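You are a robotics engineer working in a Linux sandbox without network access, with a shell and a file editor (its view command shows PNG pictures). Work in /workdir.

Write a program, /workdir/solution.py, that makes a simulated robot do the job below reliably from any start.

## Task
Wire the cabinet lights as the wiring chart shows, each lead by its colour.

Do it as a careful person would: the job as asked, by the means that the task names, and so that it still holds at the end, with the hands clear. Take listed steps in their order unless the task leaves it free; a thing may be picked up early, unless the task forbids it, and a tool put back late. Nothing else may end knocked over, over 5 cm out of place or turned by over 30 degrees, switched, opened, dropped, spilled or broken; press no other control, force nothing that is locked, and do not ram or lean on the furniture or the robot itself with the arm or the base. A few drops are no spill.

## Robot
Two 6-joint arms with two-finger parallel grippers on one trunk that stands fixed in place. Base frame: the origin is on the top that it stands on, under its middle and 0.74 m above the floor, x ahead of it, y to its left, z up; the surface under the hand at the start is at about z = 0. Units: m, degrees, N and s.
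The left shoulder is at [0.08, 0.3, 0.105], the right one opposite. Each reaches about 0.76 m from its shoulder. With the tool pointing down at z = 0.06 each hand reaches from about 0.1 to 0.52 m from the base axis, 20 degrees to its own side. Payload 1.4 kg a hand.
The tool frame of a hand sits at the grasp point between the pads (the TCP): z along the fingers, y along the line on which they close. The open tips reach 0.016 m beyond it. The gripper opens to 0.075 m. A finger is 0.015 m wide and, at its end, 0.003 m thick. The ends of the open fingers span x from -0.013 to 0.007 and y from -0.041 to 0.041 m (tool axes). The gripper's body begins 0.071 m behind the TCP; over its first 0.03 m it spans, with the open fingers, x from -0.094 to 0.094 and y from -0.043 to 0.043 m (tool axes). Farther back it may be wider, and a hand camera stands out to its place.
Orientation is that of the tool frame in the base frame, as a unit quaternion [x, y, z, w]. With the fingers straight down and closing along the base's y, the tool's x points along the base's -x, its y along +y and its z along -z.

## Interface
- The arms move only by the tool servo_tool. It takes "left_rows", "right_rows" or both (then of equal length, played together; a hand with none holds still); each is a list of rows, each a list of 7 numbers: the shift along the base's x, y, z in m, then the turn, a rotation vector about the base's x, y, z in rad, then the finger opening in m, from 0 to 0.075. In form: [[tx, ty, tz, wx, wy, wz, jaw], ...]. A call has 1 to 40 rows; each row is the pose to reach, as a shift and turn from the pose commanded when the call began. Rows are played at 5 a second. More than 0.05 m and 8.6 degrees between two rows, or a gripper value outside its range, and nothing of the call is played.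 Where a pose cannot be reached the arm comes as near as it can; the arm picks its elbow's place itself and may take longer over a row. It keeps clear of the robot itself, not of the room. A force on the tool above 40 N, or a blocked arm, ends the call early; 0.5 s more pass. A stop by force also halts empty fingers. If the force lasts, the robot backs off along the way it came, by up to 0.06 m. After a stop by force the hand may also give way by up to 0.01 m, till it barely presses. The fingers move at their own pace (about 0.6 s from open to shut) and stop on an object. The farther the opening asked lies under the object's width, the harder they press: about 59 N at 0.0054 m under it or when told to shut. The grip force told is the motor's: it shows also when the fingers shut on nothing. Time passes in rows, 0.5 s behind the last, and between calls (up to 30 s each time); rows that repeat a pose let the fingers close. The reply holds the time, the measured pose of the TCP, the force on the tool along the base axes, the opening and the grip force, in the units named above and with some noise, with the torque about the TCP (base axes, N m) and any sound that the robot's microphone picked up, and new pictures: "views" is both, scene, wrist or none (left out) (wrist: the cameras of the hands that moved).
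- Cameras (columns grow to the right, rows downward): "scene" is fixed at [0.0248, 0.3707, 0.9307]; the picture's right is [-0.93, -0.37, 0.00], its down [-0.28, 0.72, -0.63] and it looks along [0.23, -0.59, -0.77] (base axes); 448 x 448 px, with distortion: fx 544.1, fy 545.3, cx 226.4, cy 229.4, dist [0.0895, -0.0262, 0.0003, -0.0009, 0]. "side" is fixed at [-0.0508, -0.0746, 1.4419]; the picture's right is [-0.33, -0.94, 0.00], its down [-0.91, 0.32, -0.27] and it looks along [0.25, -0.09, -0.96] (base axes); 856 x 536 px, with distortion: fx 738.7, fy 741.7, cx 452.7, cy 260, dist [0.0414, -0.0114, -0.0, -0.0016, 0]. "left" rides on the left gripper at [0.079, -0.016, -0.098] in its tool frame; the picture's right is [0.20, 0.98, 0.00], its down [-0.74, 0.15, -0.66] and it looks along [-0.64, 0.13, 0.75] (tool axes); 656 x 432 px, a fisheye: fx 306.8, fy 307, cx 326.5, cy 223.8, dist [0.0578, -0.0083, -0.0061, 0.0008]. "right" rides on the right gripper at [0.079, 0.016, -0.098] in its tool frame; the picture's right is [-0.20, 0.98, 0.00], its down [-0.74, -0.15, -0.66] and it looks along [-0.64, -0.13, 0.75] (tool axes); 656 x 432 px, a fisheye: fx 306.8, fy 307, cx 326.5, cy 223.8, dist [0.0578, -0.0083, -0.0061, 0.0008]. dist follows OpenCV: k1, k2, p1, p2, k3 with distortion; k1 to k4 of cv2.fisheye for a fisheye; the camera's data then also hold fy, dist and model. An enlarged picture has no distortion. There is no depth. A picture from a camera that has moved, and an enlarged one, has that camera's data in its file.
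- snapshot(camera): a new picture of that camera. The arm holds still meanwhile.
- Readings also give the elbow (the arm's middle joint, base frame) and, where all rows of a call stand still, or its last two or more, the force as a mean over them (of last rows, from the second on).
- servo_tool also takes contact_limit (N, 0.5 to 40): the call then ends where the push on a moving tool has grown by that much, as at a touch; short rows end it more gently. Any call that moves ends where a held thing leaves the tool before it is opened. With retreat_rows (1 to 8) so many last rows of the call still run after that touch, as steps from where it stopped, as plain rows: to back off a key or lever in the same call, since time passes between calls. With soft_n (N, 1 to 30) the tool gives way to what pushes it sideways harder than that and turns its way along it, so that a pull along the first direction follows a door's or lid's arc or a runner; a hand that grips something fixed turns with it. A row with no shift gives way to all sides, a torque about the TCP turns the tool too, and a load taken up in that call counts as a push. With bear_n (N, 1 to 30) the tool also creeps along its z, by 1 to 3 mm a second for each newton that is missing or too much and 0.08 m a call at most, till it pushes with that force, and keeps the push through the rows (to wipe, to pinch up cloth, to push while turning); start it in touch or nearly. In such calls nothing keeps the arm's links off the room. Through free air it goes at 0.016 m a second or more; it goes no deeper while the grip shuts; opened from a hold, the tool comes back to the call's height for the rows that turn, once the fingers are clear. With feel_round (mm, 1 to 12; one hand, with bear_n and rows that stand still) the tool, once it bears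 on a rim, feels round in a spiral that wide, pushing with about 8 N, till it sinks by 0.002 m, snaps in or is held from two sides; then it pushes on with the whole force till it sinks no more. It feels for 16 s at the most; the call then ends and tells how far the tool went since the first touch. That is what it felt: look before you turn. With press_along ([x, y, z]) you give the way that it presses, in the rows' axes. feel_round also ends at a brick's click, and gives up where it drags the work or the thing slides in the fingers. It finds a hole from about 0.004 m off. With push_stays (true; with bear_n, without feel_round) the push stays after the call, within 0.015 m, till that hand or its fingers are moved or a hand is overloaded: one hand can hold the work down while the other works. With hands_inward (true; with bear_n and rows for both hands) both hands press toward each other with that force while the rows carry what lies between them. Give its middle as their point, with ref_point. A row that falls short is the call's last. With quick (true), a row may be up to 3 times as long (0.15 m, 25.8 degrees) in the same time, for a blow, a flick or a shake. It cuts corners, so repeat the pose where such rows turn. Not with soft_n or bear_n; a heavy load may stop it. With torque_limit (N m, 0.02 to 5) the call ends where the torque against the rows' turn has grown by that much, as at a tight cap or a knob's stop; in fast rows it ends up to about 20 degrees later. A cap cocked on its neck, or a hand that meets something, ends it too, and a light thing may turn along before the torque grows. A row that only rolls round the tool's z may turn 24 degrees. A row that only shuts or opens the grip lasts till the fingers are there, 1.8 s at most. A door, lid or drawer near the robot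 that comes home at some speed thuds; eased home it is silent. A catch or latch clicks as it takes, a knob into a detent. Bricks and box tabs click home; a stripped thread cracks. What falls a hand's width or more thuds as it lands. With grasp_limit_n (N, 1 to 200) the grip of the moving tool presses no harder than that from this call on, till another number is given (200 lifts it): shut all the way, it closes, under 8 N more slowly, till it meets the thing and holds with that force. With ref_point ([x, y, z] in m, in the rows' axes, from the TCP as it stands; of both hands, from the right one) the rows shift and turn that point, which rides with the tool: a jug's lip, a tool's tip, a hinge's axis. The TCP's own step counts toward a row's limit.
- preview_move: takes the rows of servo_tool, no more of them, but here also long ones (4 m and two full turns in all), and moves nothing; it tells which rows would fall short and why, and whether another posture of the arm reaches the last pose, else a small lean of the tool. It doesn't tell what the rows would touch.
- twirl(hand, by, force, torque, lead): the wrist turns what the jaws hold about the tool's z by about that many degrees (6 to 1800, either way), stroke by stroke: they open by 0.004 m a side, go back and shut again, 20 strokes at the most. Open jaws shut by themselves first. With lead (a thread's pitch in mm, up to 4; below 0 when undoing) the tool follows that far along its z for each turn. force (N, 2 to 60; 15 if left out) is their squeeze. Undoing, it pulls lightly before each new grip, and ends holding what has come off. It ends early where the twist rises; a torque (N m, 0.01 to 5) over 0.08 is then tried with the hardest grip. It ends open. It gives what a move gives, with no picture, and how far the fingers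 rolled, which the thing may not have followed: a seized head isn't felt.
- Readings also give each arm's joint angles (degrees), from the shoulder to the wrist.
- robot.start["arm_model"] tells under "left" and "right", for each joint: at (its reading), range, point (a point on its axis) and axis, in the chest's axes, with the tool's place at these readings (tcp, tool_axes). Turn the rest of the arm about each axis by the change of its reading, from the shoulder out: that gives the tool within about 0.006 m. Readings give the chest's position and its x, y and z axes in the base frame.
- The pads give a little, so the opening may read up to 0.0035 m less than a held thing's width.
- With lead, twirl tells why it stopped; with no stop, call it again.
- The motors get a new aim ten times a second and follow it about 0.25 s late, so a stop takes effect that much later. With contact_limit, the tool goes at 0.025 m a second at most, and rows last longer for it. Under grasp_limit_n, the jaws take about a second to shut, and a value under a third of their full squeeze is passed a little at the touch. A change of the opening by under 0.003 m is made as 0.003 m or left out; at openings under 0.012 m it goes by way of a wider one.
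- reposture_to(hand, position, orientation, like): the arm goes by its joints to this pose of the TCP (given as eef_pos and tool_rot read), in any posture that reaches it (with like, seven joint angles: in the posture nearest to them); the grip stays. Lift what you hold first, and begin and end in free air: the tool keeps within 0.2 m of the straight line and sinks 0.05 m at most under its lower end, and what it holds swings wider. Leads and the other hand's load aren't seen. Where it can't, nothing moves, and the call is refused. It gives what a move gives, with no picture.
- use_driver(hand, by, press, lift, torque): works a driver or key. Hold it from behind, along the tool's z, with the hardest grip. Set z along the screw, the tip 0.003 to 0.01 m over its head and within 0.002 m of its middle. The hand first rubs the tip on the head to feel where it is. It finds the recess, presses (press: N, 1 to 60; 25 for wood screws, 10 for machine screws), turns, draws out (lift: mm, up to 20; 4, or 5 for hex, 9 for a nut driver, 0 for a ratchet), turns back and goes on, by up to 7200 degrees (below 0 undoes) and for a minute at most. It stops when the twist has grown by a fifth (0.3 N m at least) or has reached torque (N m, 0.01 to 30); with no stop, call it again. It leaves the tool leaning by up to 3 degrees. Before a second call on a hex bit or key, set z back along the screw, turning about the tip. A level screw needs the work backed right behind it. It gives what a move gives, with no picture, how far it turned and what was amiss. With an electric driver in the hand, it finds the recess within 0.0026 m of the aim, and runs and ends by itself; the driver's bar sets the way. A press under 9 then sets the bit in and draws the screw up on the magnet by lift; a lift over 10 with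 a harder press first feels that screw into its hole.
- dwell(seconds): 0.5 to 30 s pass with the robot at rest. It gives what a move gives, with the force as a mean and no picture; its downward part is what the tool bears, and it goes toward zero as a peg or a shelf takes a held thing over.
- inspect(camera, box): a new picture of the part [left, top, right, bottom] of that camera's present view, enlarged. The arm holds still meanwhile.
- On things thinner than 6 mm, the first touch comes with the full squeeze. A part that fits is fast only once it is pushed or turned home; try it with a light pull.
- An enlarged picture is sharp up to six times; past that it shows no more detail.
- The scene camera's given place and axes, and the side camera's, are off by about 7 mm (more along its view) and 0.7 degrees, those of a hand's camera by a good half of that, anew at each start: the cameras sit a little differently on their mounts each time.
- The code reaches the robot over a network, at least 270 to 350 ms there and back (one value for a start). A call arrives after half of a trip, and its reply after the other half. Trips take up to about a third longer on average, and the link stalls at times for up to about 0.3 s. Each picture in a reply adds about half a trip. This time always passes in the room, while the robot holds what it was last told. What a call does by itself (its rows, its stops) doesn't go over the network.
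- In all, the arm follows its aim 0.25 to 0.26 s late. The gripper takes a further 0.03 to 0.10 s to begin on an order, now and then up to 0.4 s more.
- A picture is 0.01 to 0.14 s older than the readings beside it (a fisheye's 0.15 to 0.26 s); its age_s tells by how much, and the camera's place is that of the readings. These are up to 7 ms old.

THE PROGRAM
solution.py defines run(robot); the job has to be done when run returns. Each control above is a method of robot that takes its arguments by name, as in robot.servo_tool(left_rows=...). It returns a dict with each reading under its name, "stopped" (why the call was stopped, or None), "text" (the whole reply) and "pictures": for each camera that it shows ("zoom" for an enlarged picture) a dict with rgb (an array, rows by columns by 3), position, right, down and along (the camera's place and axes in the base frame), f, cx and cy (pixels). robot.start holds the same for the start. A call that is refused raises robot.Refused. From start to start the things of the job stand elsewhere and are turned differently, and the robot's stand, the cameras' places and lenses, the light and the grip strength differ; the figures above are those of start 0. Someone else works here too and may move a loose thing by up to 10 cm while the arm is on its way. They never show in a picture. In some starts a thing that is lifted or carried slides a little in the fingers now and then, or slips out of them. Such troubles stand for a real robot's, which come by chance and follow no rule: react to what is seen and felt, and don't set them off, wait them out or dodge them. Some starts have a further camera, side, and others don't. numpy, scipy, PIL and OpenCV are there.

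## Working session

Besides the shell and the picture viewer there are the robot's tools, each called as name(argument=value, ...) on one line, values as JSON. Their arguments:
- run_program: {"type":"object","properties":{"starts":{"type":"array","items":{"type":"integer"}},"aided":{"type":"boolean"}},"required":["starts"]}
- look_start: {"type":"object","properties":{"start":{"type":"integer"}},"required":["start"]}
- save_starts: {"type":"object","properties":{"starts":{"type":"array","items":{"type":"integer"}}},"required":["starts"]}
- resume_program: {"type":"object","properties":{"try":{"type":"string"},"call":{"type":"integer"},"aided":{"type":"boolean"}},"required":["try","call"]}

Start 0 reads:
time: 0.0
left_eef_pos: [0.3994, 0.2964, 0.1206]
left_tool_rot: [-0.003, 1.0, -0.004, 0.004]
left_wrist_force: [0.7, -0.3, 0.1]
left_wrist_torque: [0.02, 0.03, -0.01]
left_grip_width: 0.075
left_grasp_force: 0.0
left_joint angles: [0.3, 24.6, 0.0, 75.5, 79.5, 89.5, 0.6]
left_elbow: [0.19, 0.2989, 0.3448]
right_eef_pos: [0.3995, -0.2973, 0.1308]
right_tool_rot: [0.005, 1.0, 0.003, 0.003]
right_wrist_force: [0.0, 0.5, -0.6]
right_wrist_torque: [0.03, -0.01, -0.03]
right_grip_width: 0.075
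right_grasp_force: 0.0
right_joint angles: [0.2, 24.8, 0.0, 72.9, 81.9, 89.7, 0.7]
right_elbow: [0.191, -0.3, 0.345]
chest position: [0.0001, -0.0, 0.1049]
chest axes: [[1.0, 0.0, 0.0], [0.0, 1.0, 0.0], [0.0, 0.0, 1.0]]
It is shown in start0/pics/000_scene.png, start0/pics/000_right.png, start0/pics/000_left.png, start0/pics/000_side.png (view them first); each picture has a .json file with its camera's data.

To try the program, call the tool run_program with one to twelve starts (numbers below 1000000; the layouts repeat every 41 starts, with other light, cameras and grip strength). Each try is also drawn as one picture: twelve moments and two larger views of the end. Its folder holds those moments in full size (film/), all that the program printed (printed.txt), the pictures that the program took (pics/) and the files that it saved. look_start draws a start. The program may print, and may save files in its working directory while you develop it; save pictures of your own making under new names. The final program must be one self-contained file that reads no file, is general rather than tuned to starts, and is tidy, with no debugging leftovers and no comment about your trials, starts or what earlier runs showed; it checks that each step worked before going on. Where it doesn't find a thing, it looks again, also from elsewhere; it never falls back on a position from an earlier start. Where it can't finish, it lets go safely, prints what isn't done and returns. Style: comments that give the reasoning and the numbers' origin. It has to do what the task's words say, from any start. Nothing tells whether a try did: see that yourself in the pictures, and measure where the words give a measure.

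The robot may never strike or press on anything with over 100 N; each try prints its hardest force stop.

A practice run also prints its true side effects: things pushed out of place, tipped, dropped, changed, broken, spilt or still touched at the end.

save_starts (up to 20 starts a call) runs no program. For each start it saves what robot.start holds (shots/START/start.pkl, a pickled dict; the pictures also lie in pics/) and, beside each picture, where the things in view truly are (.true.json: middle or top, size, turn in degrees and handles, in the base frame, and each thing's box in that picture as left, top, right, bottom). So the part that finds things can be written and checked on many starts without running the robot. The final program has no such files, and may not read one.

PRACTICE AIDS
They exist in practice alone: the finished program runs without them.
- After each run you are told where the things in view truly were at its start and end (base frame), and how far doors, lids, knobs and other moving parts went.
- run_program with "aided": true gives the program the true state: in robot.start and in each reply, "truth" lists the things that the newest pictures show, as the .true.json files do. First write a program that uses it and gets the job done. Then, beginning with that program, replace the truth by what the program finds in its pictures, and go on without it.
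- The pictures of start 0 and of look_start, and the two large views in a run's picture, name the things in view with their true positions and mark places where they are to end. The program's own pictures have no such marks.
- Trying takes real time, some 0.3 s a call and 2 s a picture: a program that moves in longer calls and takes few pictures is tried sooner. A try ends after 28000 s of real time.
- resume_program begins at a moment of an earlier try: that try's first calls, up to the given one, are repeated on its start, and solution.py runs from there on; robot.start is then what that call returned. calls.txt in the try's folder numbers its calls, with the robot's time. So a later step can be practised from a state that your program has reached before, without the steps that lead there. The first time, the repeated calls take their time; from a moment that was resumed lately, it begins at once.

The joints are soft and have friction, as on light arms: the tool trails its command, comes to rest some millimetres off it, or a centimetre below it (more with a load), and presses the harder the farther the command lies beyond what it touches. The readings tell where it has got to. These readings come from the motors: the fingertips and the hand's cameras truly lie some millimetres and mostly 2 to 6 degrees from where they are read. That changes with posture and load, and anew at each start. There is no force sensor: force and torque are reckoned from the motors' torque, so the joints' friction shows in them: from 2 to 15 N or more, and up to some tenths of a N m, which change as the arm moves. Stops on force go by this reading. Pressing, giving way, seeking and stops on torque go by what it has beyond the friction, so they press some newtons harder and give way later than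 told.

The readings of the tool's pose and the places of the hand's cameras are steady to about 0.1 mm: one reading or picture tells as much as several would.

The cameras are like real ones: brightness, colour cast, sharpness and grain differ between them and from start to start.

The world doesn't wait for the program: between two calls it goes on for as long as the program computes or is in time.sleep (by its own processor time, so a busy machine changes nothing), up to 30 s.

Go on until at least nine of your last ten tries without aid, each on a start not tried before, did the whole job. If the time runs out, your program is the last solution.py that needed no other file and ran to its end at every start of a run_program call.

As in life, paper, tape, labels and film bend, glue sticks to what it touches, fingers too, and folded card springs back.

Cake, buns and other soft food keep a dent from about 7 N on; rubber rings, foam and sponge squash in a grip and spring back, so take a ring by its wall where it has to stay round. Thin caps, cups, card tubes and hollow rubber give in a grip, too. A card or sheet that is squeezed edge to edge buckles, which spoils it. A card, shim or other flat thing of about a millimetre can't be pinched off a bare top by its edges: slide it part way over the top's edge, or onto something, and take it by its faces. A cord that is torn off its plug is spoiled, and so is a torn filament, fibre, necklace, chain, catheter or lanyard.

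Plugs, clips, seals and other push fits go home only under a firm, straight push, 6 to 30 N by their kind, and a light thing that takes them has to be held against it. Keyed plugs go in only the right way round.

```bash
cd /workdir; ls -laR . | head -60; nproc; free -g; python3 -c "import cv2, scipy, numpy; print(cv2.__version__, scipy.__version__, numpy.__version__)"
```

```text
.:
total 16
drwxr-xr-x  4 agent agent 4096 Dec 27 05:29 .
drwxr-xr-x 22 root  root  4096 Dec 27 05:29 ..
drwxr-xr-x  2 agent agent 4096 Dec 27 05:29 pics
drwxr-xr-x  3 agent agent 4096 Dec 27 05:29 start0

./pics:
total 8
drwxr-xr-x 2 agent agent 4096 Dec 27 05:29 .
drwxr-xr-x 4 agent agent 4096 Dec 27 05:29 ..

./start0:
total 12
drwxr-xr-x 3 agent agent 4096 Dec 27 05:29 .
drwxr-xr-x 4 agent agent 4096 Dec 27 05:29 ..
drwxr-xr-x 2 agent agent 4096 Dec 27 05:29 pics

./start0/pics:
total 1788
drwxr-xr-x 2 agent agent   4096 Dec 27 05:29 .
drwxr-xr-x 3 agent agent   4096 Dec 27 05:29 ..
-rw-r--r-- 1 agent agent    275 Jan  1  1970 000_left.json
-rw-r--r-- 1 agent agent 344503 Jan  1  1970 000_left.png
-rw-r--r-- 1 agent agent    277 Jan  1  1970 000_right.json
-rw-r--r-- 1 agent agent 452721 Jan  1  1970 000_right.png
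-rw-r--r-- 1 agent agent    278 Jan  1  1970 000_scene.json
-rw-r--r-- 1 agent agent 333264 Jan  1  1970 000_scene.png
-rw-r--r-- 1 agent agent    277 Jan  1  1970 000_side.json
-rw-r--r-- 1 agent agent 667044 Jan  1  1970 000_side.png
2
               total        used        free      shared  buff/cache   available
Mem:               3           0           3           0           0           3
Swap:              0           0           0
4.12.0 1.16.1 2.3.5
```

View /workdir/start0/pics/000_scene.png

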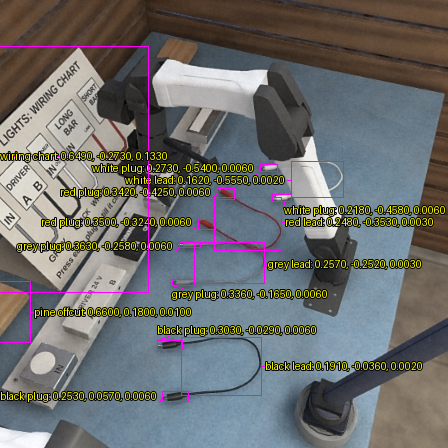

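View /workdir/start0/pics/000_side.png

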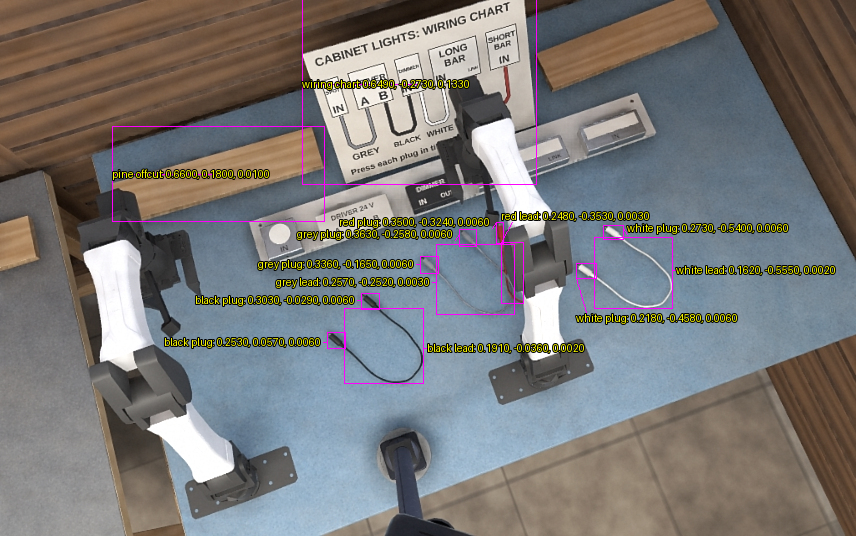

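View /workdir/start0/pics/000_left.png

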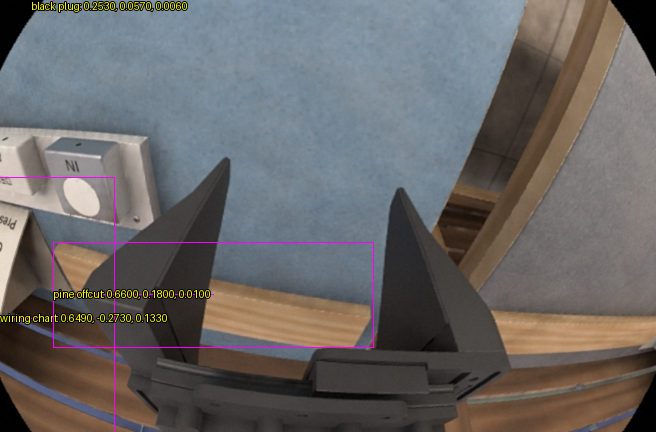

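View /workdir/start0/pics/000_right.png

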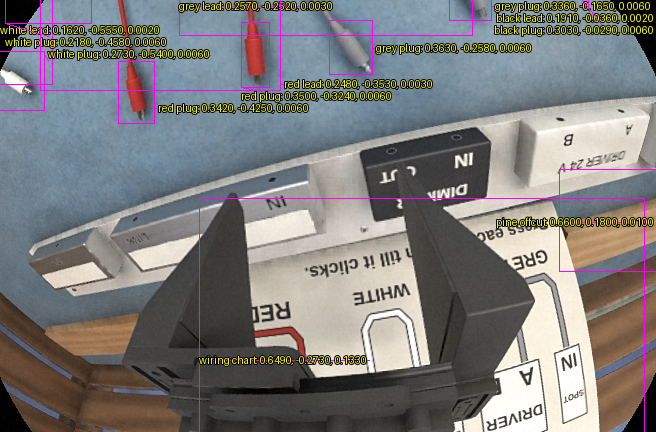

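save_starts(starts=[0,1,2,3,4,5,6,7,8,9,10,11,12,13,14,15,16,17,18,19])

```text
shots/0: start.pkl, pics/000_scene.true.json, pics/000_right.true.json, pics/000_left.true.json, pics/000_side.true.json
shots/1: start.pkl, pics/000_scene.true.json, pics/000_right.true.json, pics/000_left.true.json, pics/000_side.true.json
shots/2: start.pkl, pics/000_scene.true.json, pics/000_right.true.json, pics/000_left.true.json, pics/000_side.true.json
shots/3: start.pkl, pics/000_scene.true.json, pics/000_right.true.json, pics/000_left.true.json, pics/000_side.true.json
shots/4: start.pkl, pics/000_scene.true.json, pics/000_right.true.json, pics/000_left.true.json, pics/000_side.true.json
shots/5: start.pkl, pics/000_scene.true.json, pics/000_right.true.json, pics/000_left.true.json, pics/000_side.true.json
shots/6: start.pkl, pics/000_scene.true.json, pics/000_right.true.json, pics/000_left.true.json, pics/000_side.true.json
shots/7: start.pkl, pics/000_scene.true.json, pics/000_right.true.json, pics/000_left.true.json, pics/000_side.true.json
shots/8: start.pkl, pics/000_scene.true.json, pics/000_right.true.json, pics/000_left.true.json, pics/000_side.true.json
shots/9: start.pkl, pics/000_scene.true.json, pics/000_right.true.json, pics/000_left.true.json, pics/000_side.true.json
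shots/10: start.pkl, pics/000_scene.true.json, pics/000_right.true.json, pics/000_left.true.json, pics/000_side.true.json
shots/11: start.pkl, pics/000_scene.true.json, pics/000_right.true.json, pics/000_left.true.json, pics/000_side.true.json
shots/12: start.pkl, pics/000_scene.true.json, pics/000_right.true.json, pics/000_left.true.json, pics/000_side.true.json
shots/13: start.pkl, pics/000_scene.true.json, pics/000_right.true.json, pics/000_left.true.json, pics/000_side.true.json
shots/14: start.pkl, pics/000_scene.true.json, pics/000_right.true.json, pics/000_left.true.json, pics/000_side.true.json
shots/15: start.pkl, pics/000_scene.true.json, pics/000_right.true.json, pics/000_left.true.json, pics/000_side.true.json
shots/16: start.pkl, pics/000_scene.true.json, pics/000_right.true.json, pics/000_left.true.json, pics/000_side.true.json
shots/17: start.pkl, pics/000_scene.true.json, pics/000_right.true.json, pics/000_left.true.json, pics/000_side.true.json
shots/18: start.pkl, pics/000_scene.true.json, pics/000_right.true.json, pics/000_left.true.json, pics/000_side.true.json
shots/19: start.pkl, pics/000_scene.true.json, pics/000_right.true.json, pics/000_left.true.json, pics/000_side.true.json
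```

```bash
cd /workdir; cat start0/pics/*.json; ls -R shots | head -40; pip list 2>/dev/null
```

```text
{"position": [0.3203, 0.2802, 0.2186], "right": [-0.2079, 0.9781, -0.0108], "down": [0.7327, 0.1631, 0.6607], "along": [0.648, 0.1293, -0.7506], "f": 306.8, "cx": 326.5, "cy": 223.8, "fy": 307.0, "dist": [0.0578, -0.0083, -0.0061, 0.0008], "model": "fisheye", "age_s": 0.246}{"position": [0.3198, -0.2805, 0.2276], "right": [0.2135, 0.9769, 0.0067], "down": [0.7316, -0.1644, 0.6616], "along": [0.6474, -0.1364, -0.7498], "f": 306.8, "cx": 326.5, "cy": 223.8, "fy": 307.0, "dist": [0.0578, -0.0083, -0.0061, 0.0008], "model": "fisheye", "age_s": 0.162}{"position": [0.0248, 0.3707, 0.9307], "right": [-0.9306, -0.3661, 0.0], "down": [-0.2829, 0.7191, -0.6348], "along": [0.2324, -0.5907, -0.7727], "f": 544.1, "cx": 226.4, "cy": 229.4, "fy": 545.3, "dist": [0.0895, -0.0262, 0.0003, -0.0009, 0], "model": "radial", "age_s": 0.027}{"position": [-0.0508, -0.0746, 1.4419], "right": [-0.333, -0.9429, 0.0], "down": [-0.9088, 0.3209, -0.2665], "along": [0.2513, -0.0888, -0.9638], "f": 738.7, "cx": 452.7, "cy": 260.0, "fy": 741.7, "dist": [0.0414, -0.0114, -0.0, -0.0016, 0], "model": "radial", "age_s": 0.026}shots:
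0
1
10
11
12
13
14
15
16
17
18
19
2
3
4
5
6
7
8
9

shots/0:
pics
start.pkl

shots/0/pics:
000_left.json
000_left.png
000_left.true.json
000_right.json
000_right.png
000_right.true.json
000_scene.json
000_scene.png
000_scene.true.json
000_side.json
000_side.png
000_side.true.json
```

save_starts(starts=[20,21,22,23,24,25,26,27,28,29,30,31,32,33,34,35,36,37,38,39])

```text
shots/20: start.pkl, pics/000_scene.true.json, pics/000_right.true.json, pics/000_left.true.json, pics/000_side.true.json
shots/21: start.pkl, pics/000_scene.true.json, pics/000_right.true.json, pics/000_left.true.json, pics/000_side.true.json
shots/22: start.pkl, pics/000_scene.true.json, pics/000_right.true.json, pics/000_left.true.json, pics/000_side.true.json
shots/23: start.pkl, pics/000_scene.true.json, pics/000_right.true.json, pics/000_left.true.json, pics/000_side.true.json
shots/24: start.pkl, pics/000_scene.true.json, pics/000_right.true.json, pics/000_left.true.json, pics/000_side.true.json
shots/25: start.pkl, pics/000_scene.true.json, pics/000_right.true.json, pics/000_left.true.json, pics/000_side.true.json
shots/26: start.pkl, pics/000_scene.true.json, pics/000_right.true.json, pics/000_left.true.json, pics/000_side.true.json
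shots/27: start.pkl, pics/000_scene.true.json, pics/000_right.true.json, pics/000_left.true.json, pics/000_side.true.json
shots/28: start.pkl, pics/000_scene.true.json, pics/000_right.true.json, pics/000_left.true.json, pics/000_side.true.json
shots/29: start.pkl, pics/000_scene.true.json, pics/000_right.true.json, pics/000_left.true.json, pics/000_side.true.json
shots/30: start.pkl, pics/000_scene.true.json, pics/000_right.true.json, pics/000_left.true.json, pics/000_side.true.json
shots/31: start.pkl, pics/000_scene.true.json, pics/000_right.true.json, pics/000_left.true.json, pics/000_side.true.json
shots/32: start.pkl, pics/000_scene.true.json, pics/000_right.true.json, pics/000_left.true.json, pics/000_side.true.json
shots/33: start.pkl, pics/000_scene.true.json, pics/000_right.true.json, pics/000_left.true.json, pics/000_side.true.json
shots/34: start.pkl, pics/000_scene.true.json, pics/000_right.true.json, pics/000_left.true.json, pics/000_side.true.json
shots/35: start.pkl, pics/000_scene.true.json, pics/000_right.true.json, pics/000_left.true.json, pics/000_side.true.json
shots/36: start.pkl, pics/000_scene.true.json, pics/000_right.true.json, pics/000_left.true.json, pics/000_side.true.json
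shots/37: start.pkl, pics/000_scene.true.json, pics/000_right.true.json, pics/000_left.true.json, pics/000_side.true.json
shots/38: start.pkl, pics/000_scene.true.json, pics/000_right.true.json, pics/000_left.true.json, pics/000_side.true.json
shots/39: start.pkl, pics/000_scene.true.json, pics/000_right.true.json, pics/000_left.true.json, pics/000_side.true.json
```

```bash
cd /workdir; cat shots/0/pics/000_side.true.json; echo; python3 -c "
import pickle
d=pickle.load(open('shots/0/start.pkl','rb'))
for k,v in d.items():
    if k=='pictures':
        for c,p in v.items(): print(c,{a:(b if a!='rgb' else b.shape) for a,b in p.items()})
    else: print(k,repr(v))
"; python3 -m pip list 2>/dev/null; python3 --version; fc-list | head
```

```text
{"time_s": 0.0, "things": [{"name": "grey lead", "centre": [0.257, -0.252, 0.003], "corners": [[0.317, -0.174, 0.006], [0.199, -0.249, 0.002], [0.228, -0.307, 0.004], [0.344, -0.266, 0.006]], "top_z": 0.006, "box": [436, 244, 514, 314]}, {"name": "grey plug", "centre": [0.336, -0.165, 0.006], "size": [0.012, 0.012, 0.046], "yaw": -64.0, "tilt": 90, "foot_top_z": [0.0, 0.012], "box": [420, 256, 438, 273]}, {"name": "grey plug", "centre": [0.363, -0.258, 0.006], "size": [0.012, 0.012, 0.046], "yaw": -67.0, "tilt": 90, "foot_top_z": [-0.001, 0.013], "box": [459, 229, 476, 246]}, {"name": "black lead", "centre": [0.191, -0.036, 0.002], "corners": [[0.235, 0.047, 0.006], [0.134, -0.032, 0.002], [0.165, -0.091, 0.002], [0.285, -0.04, 0.006]], "top_z": 0.006, "box": [344, 308, 423, 383]}, {"name": "black plug", "centre": [0.253, 0.057, 0.006], "size": [0.012, 0.012, 0.046], "yaw": -60.0, "tilt": 90, "foot_top_z": [0.0, 0.013], "box": [327, 332, 345, 348]}, {"name": "black plug", "centre": [0.303, -0.029, 0.006], "size": [0.012, 0.012, 0.046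], "yaw": -60.0, "tilt": 90, "foot_top_z": [0.0, 0.013], "box": [361, 293, 379, 309]}, {"name": "white lead", "centre": [0.162, -0.555, 0.002], "corners": [[0.2, -0.469, 0.006], [0.105, -0.555, 0.002], [0.136, -0.61, 0.002], [0.256, -0.552, 0.006]], "top_z": 0.006, "box": [594, 237, 672, 308]}, {"name": "white plug", "centre": [0.218, -0.458, 0.006], "size": [0.012, 0.012, 0.046], "yaw": -56.0, "tilt": 90, "foot_top_z": [0.0, 0.013], "box": [576, 263, 596, 278]}, {"name": "white plug", "centre": [0.273, -0.54, 0.006], "size": [0.012, 0.012, 0.046], "yaw": -56.0, "tilt": 90, "foot_top_z": [0.0, 0.013], "box": [603, 225, 623, 239]}, {"name": "red lead", "centre": [0.248, -0.353, 0.003], "corners": [[0.212, -0.302, 0.006], [0.195, -0.375, 0.002], [0.322, -0.419, 0.006], [0.33, -0.319, 0.006]], "top_z": 0.006, "box": [501, 242, 523, 303]}, {"name": "red plug", "centre": [0.35, -0.324, 0.006], "size": [0.012, 0.012, 0.046], "yaw": -104.0, "tilt": 90, "foot_top_z": [-0.001, 0.013], "box": [496, 222, 503, 243]}, {"name": "red plug", "centre": [0.342, -0.425, 0.006], "size": [0.012, 0.012, 0.046], "yaw": -106.0, "tilt": 90, "foot_top_z": [0.0, 0.013]}, {"name": "wiring chart", "centre": [0.649, -0.273, 0.133], "size": [0.42, 0.193, 0.265], "yaw": -91.0, "tilt": 0, "foot_top_z": [0.0, 0.265], "box": [302, -11, 536, 184]}, {"name": "pine offcut", "centre": [0.66, 0.18, 0.01], "size": [0.42, 0.09, 0.019], "yaw": -92.0, "tilt": 0, "foot_top_z": [0.0, 0.019], "box": [112, 126, 324, 221]}]}
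stopped None
text 'time: 0.0\nleft_eef_pos: [0.3994, 0.2964, 0.1206]\nleft_tool_rot: [-0.003, 1.0, -0.004, 0.004]\nleft_wrist_force: [0.7, -0.3, 0.1]\nleft_wrist_torque: [0.02, 0.03, -0.01]\nleft_grip_width: 0.075\nleft_grasp_force: 0.0\nleft_joint angles: [0.3, 24.6, 0.0, 75.5, 79.5, 89.5, 0.6]\nleft_elbow: [0.19, 0.2989, 0.3448]\nright_eef_pos: [0.3995, -0.2973, 0.1308]\nright_tool_rot: [0.005, 1.0, 0.003, 0.003]\nright_wrist_force: [0.0, 0.5, -0.6]\nright_wrist_torque: [0.03, -0.01, -0.03]\nright_grip_width: 0.075\nright_grasp_force: 0.0\nright_joint angles: [0.2, 24.8, 0.0, 72.9, 81.9, 89.7, 0.7]\nright_elbow: [0.191, -0.3, 0.345]\nchest position: [0.0001, -0.0, 0.1049]\nchest axes: [[1.0, 0.0, 0.0], [0.0, 1.0, 0.0], [0.0, 0.0, 1.0]]'
time 0.0
left_eef_pos [0.3994, 0.2964, 0.1206]
left_tool_rot [-0.003, 1.0, -0.004, 0.004]
left_wrist_force [0.7, -0.3, 0.1]
left_wrist_torque [0.02, 0.03, -0.01]
left_grip_width 0.075
left_grasp_force 0.0
left_joint angles [0.3, 24.6, 0.0, 75.5, 79.5, 89.5, 0.6]
left_elbow [0.19, 0.2989, 0.3448]
right_eef_pos [0.3995, -0.2973, 0.1308]
right_tool_rot [0.005, 1.0, 0.003, 0.003]
right_wrist_force [0.0, 0.5, -0.6]
right_wrist_torque [0.03, -0.01, -0.03]
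right_grip_width 0.075
right_grasp_force 0.0
right_joint angles [0.2, 24.8, 0.0, 72.9, 81.9, 89.7, 0.7]
right_elbow [0.191, -0.3, 0.345]
chest position [0.0001, -0.0, 0.1049]
chest axes [[1.0, 0.0, 0.0], [0.0, 1.0, 0.0], [0.0, 0.0, 1.0]]
scene {'position': array([0.0248, 0.3707, 0.9307]), 'right': array([-0.9306, -0.3661,  0.    ]), 'down': array([-0.2829,  0.7191, -0.6348]), 'along': array([ 0.2324, -0.5907, -0.7727]), 'f': 544.1, 'cx': 226.4, 'cy': 229.4, 'fy': 545.3, 'dist': array([ 0.0895, -0.0262,  0.0003, -0.0009,  0.    ]), 'model': 'radial', 'age_s': 0.027, 'rgb': (448, 448, 3)}
right {'position': array([ 0.3198, -0.2805,  0.2276]), 'right': array([0.2135, 0.9769, 0.0067]), 'down': array([ 0.7316, -0.1644,  0.6616]), 'along': array([ 0.6474, -0.1364, -0.7498]), 'f': 306.8, 'cx': 326.5, 'cy': 223.8, 'fy': 307.0, 'dist': array([ 0.0578, -0.0083, -0.0061,  0.0008]), 'model': 'fisheye', 'age_s': 0.162, 'rgb': (432, 656, 3)}
left {'position': array([0.3203, 0.2802, 0.2186]), 'right': array([-0.2079,  0.9781, -0.0108]), 'down': array([0.7327, 0.1631, 0.6607]), 'along': array([ 0.648 ,  0.1293, -0.7506]), 'f': 306.8, 'cx': 326.5, 'cy': 223.8, 'fy': 307.0, 'dist': array([ 0.0578, -0.0083, -0.0061,  0.0008]), 'model': 'fisheye', 'age_s': 0.246, 'rgb': (432, 656, 3)}
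side {'position': array([-0.0508, -0.0746,  1.4419]), 'right': array([-0.333 , -0.9429,  0.    ]), 'down': array([-0.9088,  0.3209, -0.2665]), 'along': array([ 0.2513, -0.0888, -0.9638]), 'f': 738.7, 'cx': 452.7, 'cy': 260.0, 'fy': 741.7, 'dist': array([ 0.0414, -0.0114, -0.    , -0.0016,  0.    ]), 'model': 'radial', 'age_s': 0.026, 'rgb': (536, 856, 3)}
arm_model {'left': {'at': [0.27, 24.6, 0.0, 75.48, 79.48, 89.52, 0.65], 'range': [[-148.0, 173.0], [-88.0, 118.0], [0.0, 0.0], [2.0, 175.0], [-88.0, 88.0], [2.0, 178.0], [-118.0, 118.0]], 'point': [[0.06, 0.3, -0.0409], [0.08, 0.2999, 0.0], [0.08, 0.2999, 0.0], [0.1899, 0.2994, 0.2401], [0.4416, 0.2982, 0.2562], [0.4817, 0.298, 0.1825], [0.4425, 0.2979, 0.1469]], 'axis': [[0.0, 0.0, -1.0], [0.0046, 1.0, 0.0], [0.0, 0.0, 0.0], [0.0046, 1.0, 0.0], [0.0046, 1.0, 0.0], [1.0, -0.0046, 0.0076], [-0.0075, 0.0085, 0.9999]], 'slides': [False, False, False, False, False, False, False], 'tcp': [0.3994, 0.2965, 0.0156], 'tool_axes': [[-1.0, -0.0067, -0.0075], [-0.0066, 0.9999, -0.0085], [0.0075, -0.0085, -0.9999]]}, 'right': {'at': [0.19, 24.82, 0.0, 72.87, 81.87, 89.66, 0.75], 'range': [[-148.0, 173.0], [-88.0, 118.0], [0.0, 0.0], [2.0, 175.0], [-88.0, 88.0], [2.0, 178.0], [-118.0, 118.0]], 'point': [[0.06, -0.3, -0.0409], [0.08, -0.2999, 0.0], [0.08, -0.2999, 0.0], [0.1908, -0.2995, 0.2396], [0.4416, -0.2987, 0.2663], [0.4817, -0.2986, 0.1926], [0.4425, -0.2985, 0.157]], 'axis': [[0.0, 0.0, 1.0], [-0.0033, 1.0, 0.0], [0.0, 0.0, 0.0], [-0.0033, 1.0, 0.0], [-0.0033, 1.0, 0.0], [-1.0, -0.0033, -0.0077], [0.0076, 0.006, -1.0]], 'slides': [False, False, False, False, False, False, False], 'tcp': [0.3995, -0.2973, 0.0257], 'tool_axes': [[-0.9999, 0.0097, -0.0076], [0.0096, 0.9999, 0.0061], [0.0076, 0.006, -1.0]]}}
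Python 3.13.15bash: fc-list: command not found
```

save_starts(starts=[40,41,42,43,44,45,46,47,48,49,50,51,52,53,54,55,56,57,58,59])

```text
shots/40: start.pkl, pics/000_scene.true.json, pics/000_right.true.json, pics/000_left.true.json, pics/000_side.true.json
shots/41: start.pkl, pics/000_scene.true.json, pics/000_right.true.json, pics/000_left.true.json, pics/000_side.true.json
shots/42: start.pkl, pics/000_scene.true.json, pics/000_right.true.json, pics/000_left.true.json, pics/000_side.true.json
shots/43: start.pkl, pics/000_scene.true.json, pics/000_right.true.json, pics/000_left.true.json, pics/000_side.true.json
shots/44: start.pkl, pics/000_scene.true.json, pics/000_right.true.json, pics/000_left.true.json, pics/000_side.true.json
shots/45: start.pkl, pics/000_scene.true.json, pics/000_right.true.json, pics/000_left.true.json, pics/000_side.true.json
shots/46: start.pkl, pics/000_scene.true.json, pics/000_right.true.json, pics/000_left.true.json, pics/000_side.true.json
shots/47: start.pkl, pics/000_scene.true.json, pics/000_right.true.json, pics/000_left.true.json, pics/000_side.true.json
shots/48: start.pkl, pics/000_scene.true.json, pics/000_right.true.json, pics/000_left.true.json, pics/000_side.true.json
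shots/49: start.pkl, pics/000_scene.true.json, pics/000_right.true.json, pics/000_left.true.json, pics/000_side.true.json
shots/50: start.pkl, pics/000_scene.true.json, pics/000_right.true.json, pics/000_left.true.json, pics/000_side.true.json
shots/51: start.pkl, pics/000_scene.true.json, pics/000_right.true.json, pics/000_left.true.json, pics/000_side.true.json
shots/52: start.pkl, pics/000_scene.true.json, pics/000_right.true.json, pics/000_left.true.json, pics/000_side.true.json
shots/53: start.pkl, pics/000_scene.true.json, pics/000_right.true.json, pics/000_left.true.json, pics/000_side.true.json
shots/54: start.pkl, pics/000_scene.true.json, pics/000_right.true.json, pics/000_left.true.json, pics/000_side.true.json
shots/55: start.pkl, pics/000_scene.true.json, pics/000_right.true.json, pics/000_left.true.json, pics/000_side.true.json
shots/56: start.pkl, pics/000_scene.true.json, pics/000_right.true.json, pics/000_left.true.json, pics/000_side.true.json
shots/57: start.pkl, pics/000_scene.true.json, pics/000_right.true.json, pics/000_left.true.json, pics/000_side.true.json
shots/58: start.pkl, pics/000_scene.true.json, pics/000_right.true.json, pics/000_left.true.json, pics/000_side.true.json
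shots/59: start.pkl, pics/000_scene.true.json, pics/000_right.true.json, pics/000_left.true.json, pics/000_side.true.json
```

```bash
cd /workdir; mkdir -p dev; cat > dev/mont.py <<'E'
import sys, cv2, numpy as np
def montage(ims, cols, scale=1.0, labels=None):
    ims=[cv2.resize(i,None,fx=scale,fy=scale,interpolation=cv2.INTER_AREA if scale<1 else cv2.INTER_CUBIC) for i in ims]
    h=max(i.shape[0] for i in ims); w=max(i.shape[1] for i in ims)
    rows=(len(ims)+cols-1)//cols
    out=np.zeros((rows*h,cols*w,3),np.uint8)
    for k,i in enumerate(ims):
        if i.ndim==2: i=cv2.cvtColor(i,cv2.COLOR_GRAY2BGR)
        r,c=divmod(k,cols); out[r*h:r*h+i.shape[0],c*w:c*w+i.shape[1]]=i
        if labels: cv2.putText(out,str(labels[k]),(c*w+4,r*h+16),0,0.55,(0,255,255),2)
    return out
if __name__=='__main__':
    out,cols,scale=sys.argv[1],int(sys.argv[2]),float(sys.argv[3])
    fs=sys.argv[4:]
    cv2.imwrite(out,montage([cv2.imread(f) for f in fs],cols,scale,[f.replace('shots/','').replace('/pics/',' ').replace('.png','')[-22:] for f in fs]))
E
python3 dev/mont.py dev/m.png 3 0.7 $(for i in 1 2 3 4 5 6 7 8 9 10 11 12; do echo shots/$i/pics/000_side.png; done); python3 -c "
import importlib.metadata as m
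print([d.name for d in m.distributions()])"; find / -name "*.ttf" -o -name "*.otf" 2>/dev/null | head; which gcc g++ cc
```

```text
['opencv-python-headless', 'PyOpenGL', 'scipy', 'pillow', 'fsspec', 'numpy', 'absl-py', 'glfw', 'mujoco', 'etils', 'typing_extensions', 'importlib_resources', 'zipp']
which: no g++ in (/usr/local/sbin:/usr/local/bin:/usr/sbin:/usr/bin:/sbin:/bin)
which: no cc in (/usr/local/sbin:/usr/local/bin:/usr/sbin:/usr/bin:/sbin:/bin)
```

View /workdir/dev/m.png

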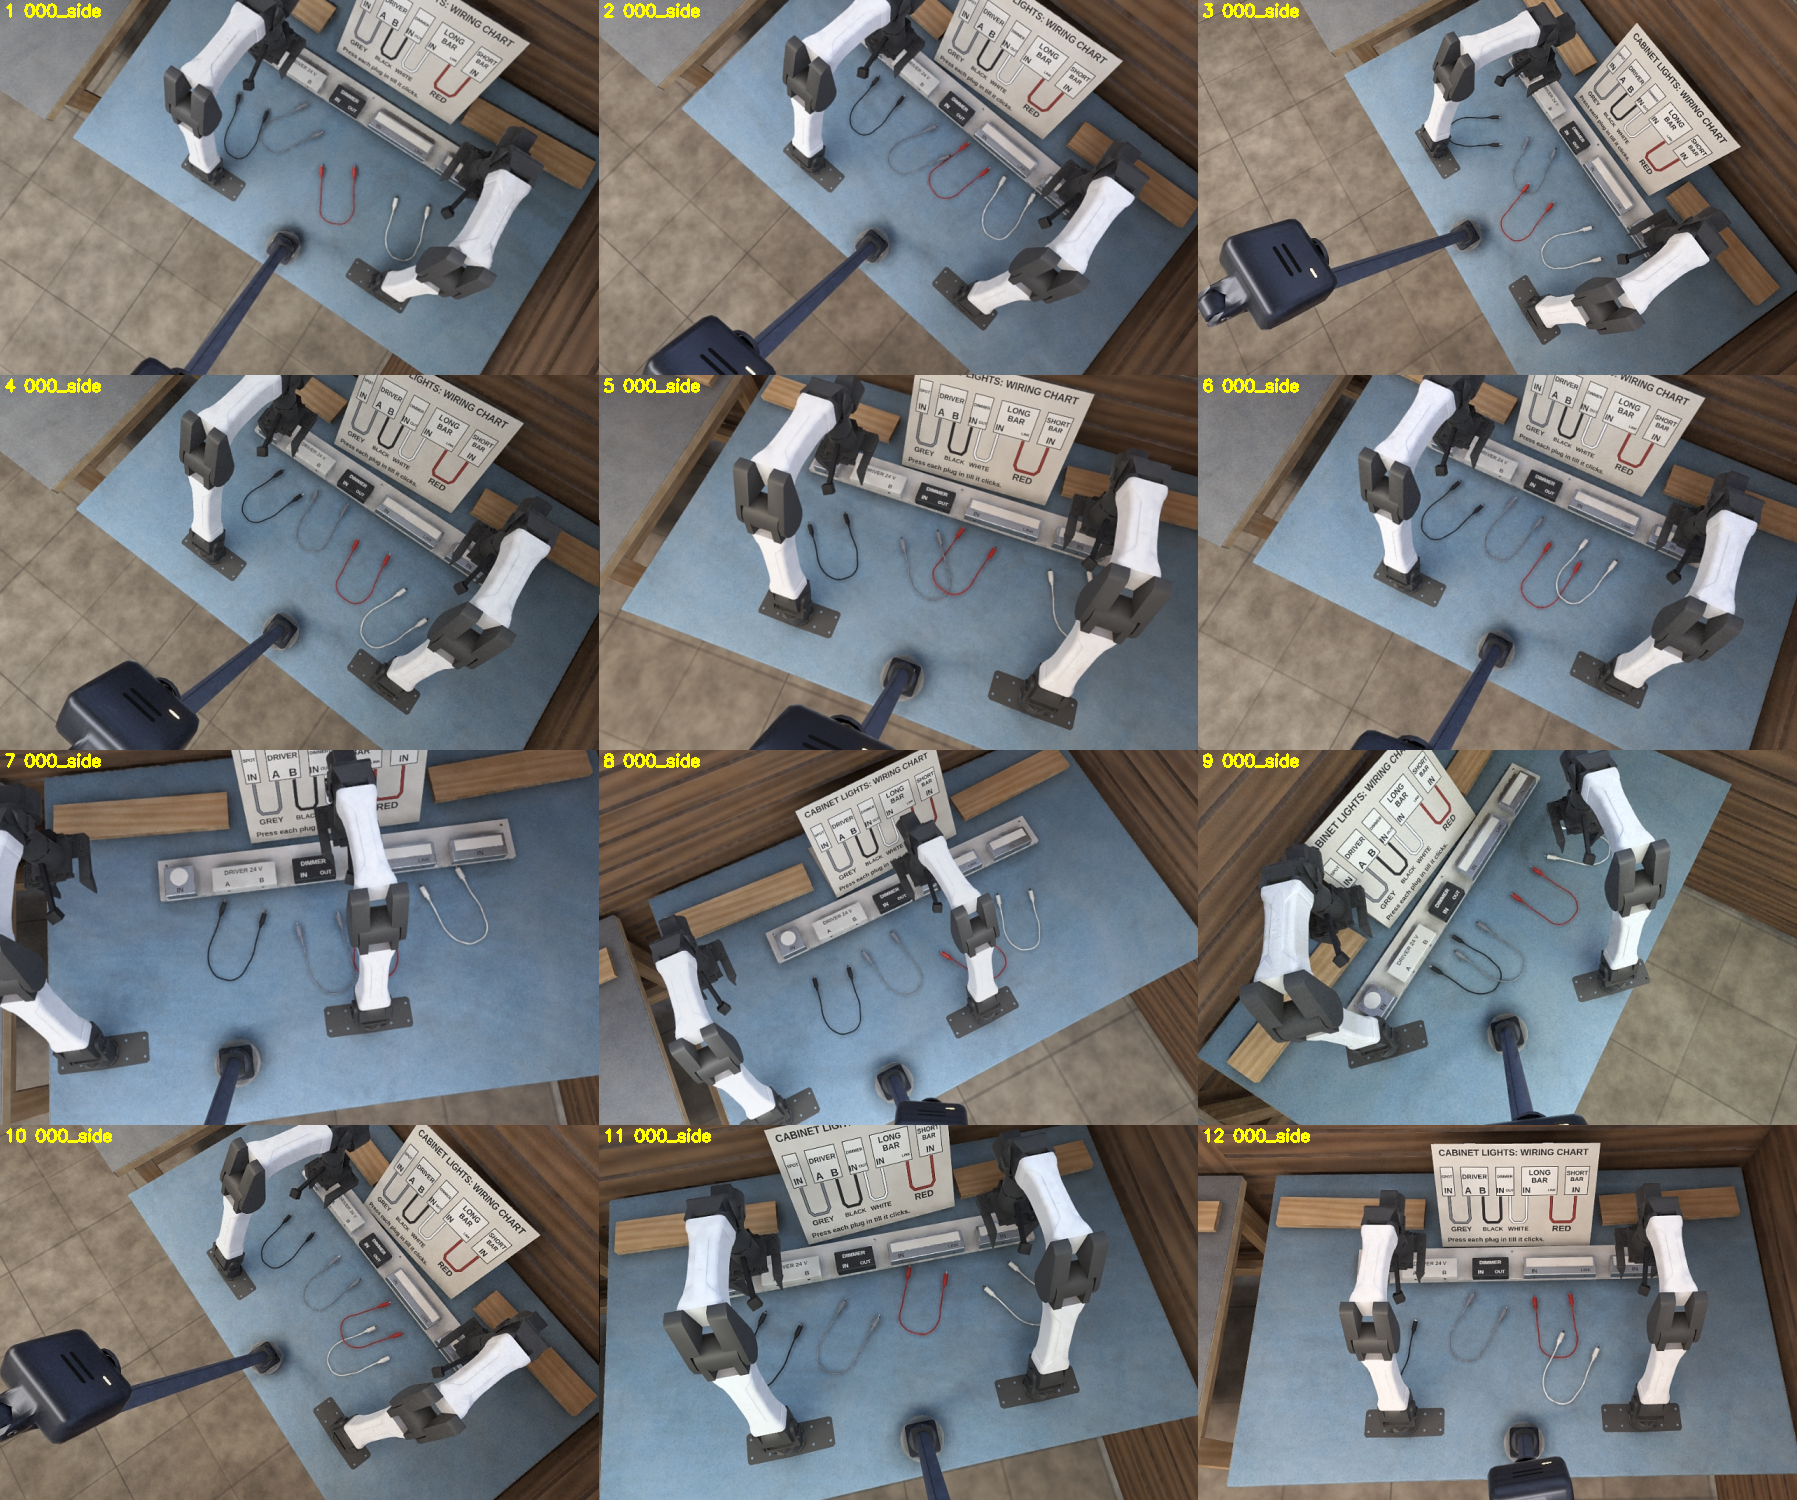

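```bash
cd /workdir; python3 dev/mont.py dev/m.png 4 0.56 $(for i in $(seq 13 40); do ls shots/$i/pics/000_side.png; done); python3 dev/mont.py dev/m2.png 5 0.85 $(for i in $(seq 1 20); do ls shots/$i/pics/000_scene.png; done); ls shots/*/pics/000_side.png | wc -l
```

```text
60
```

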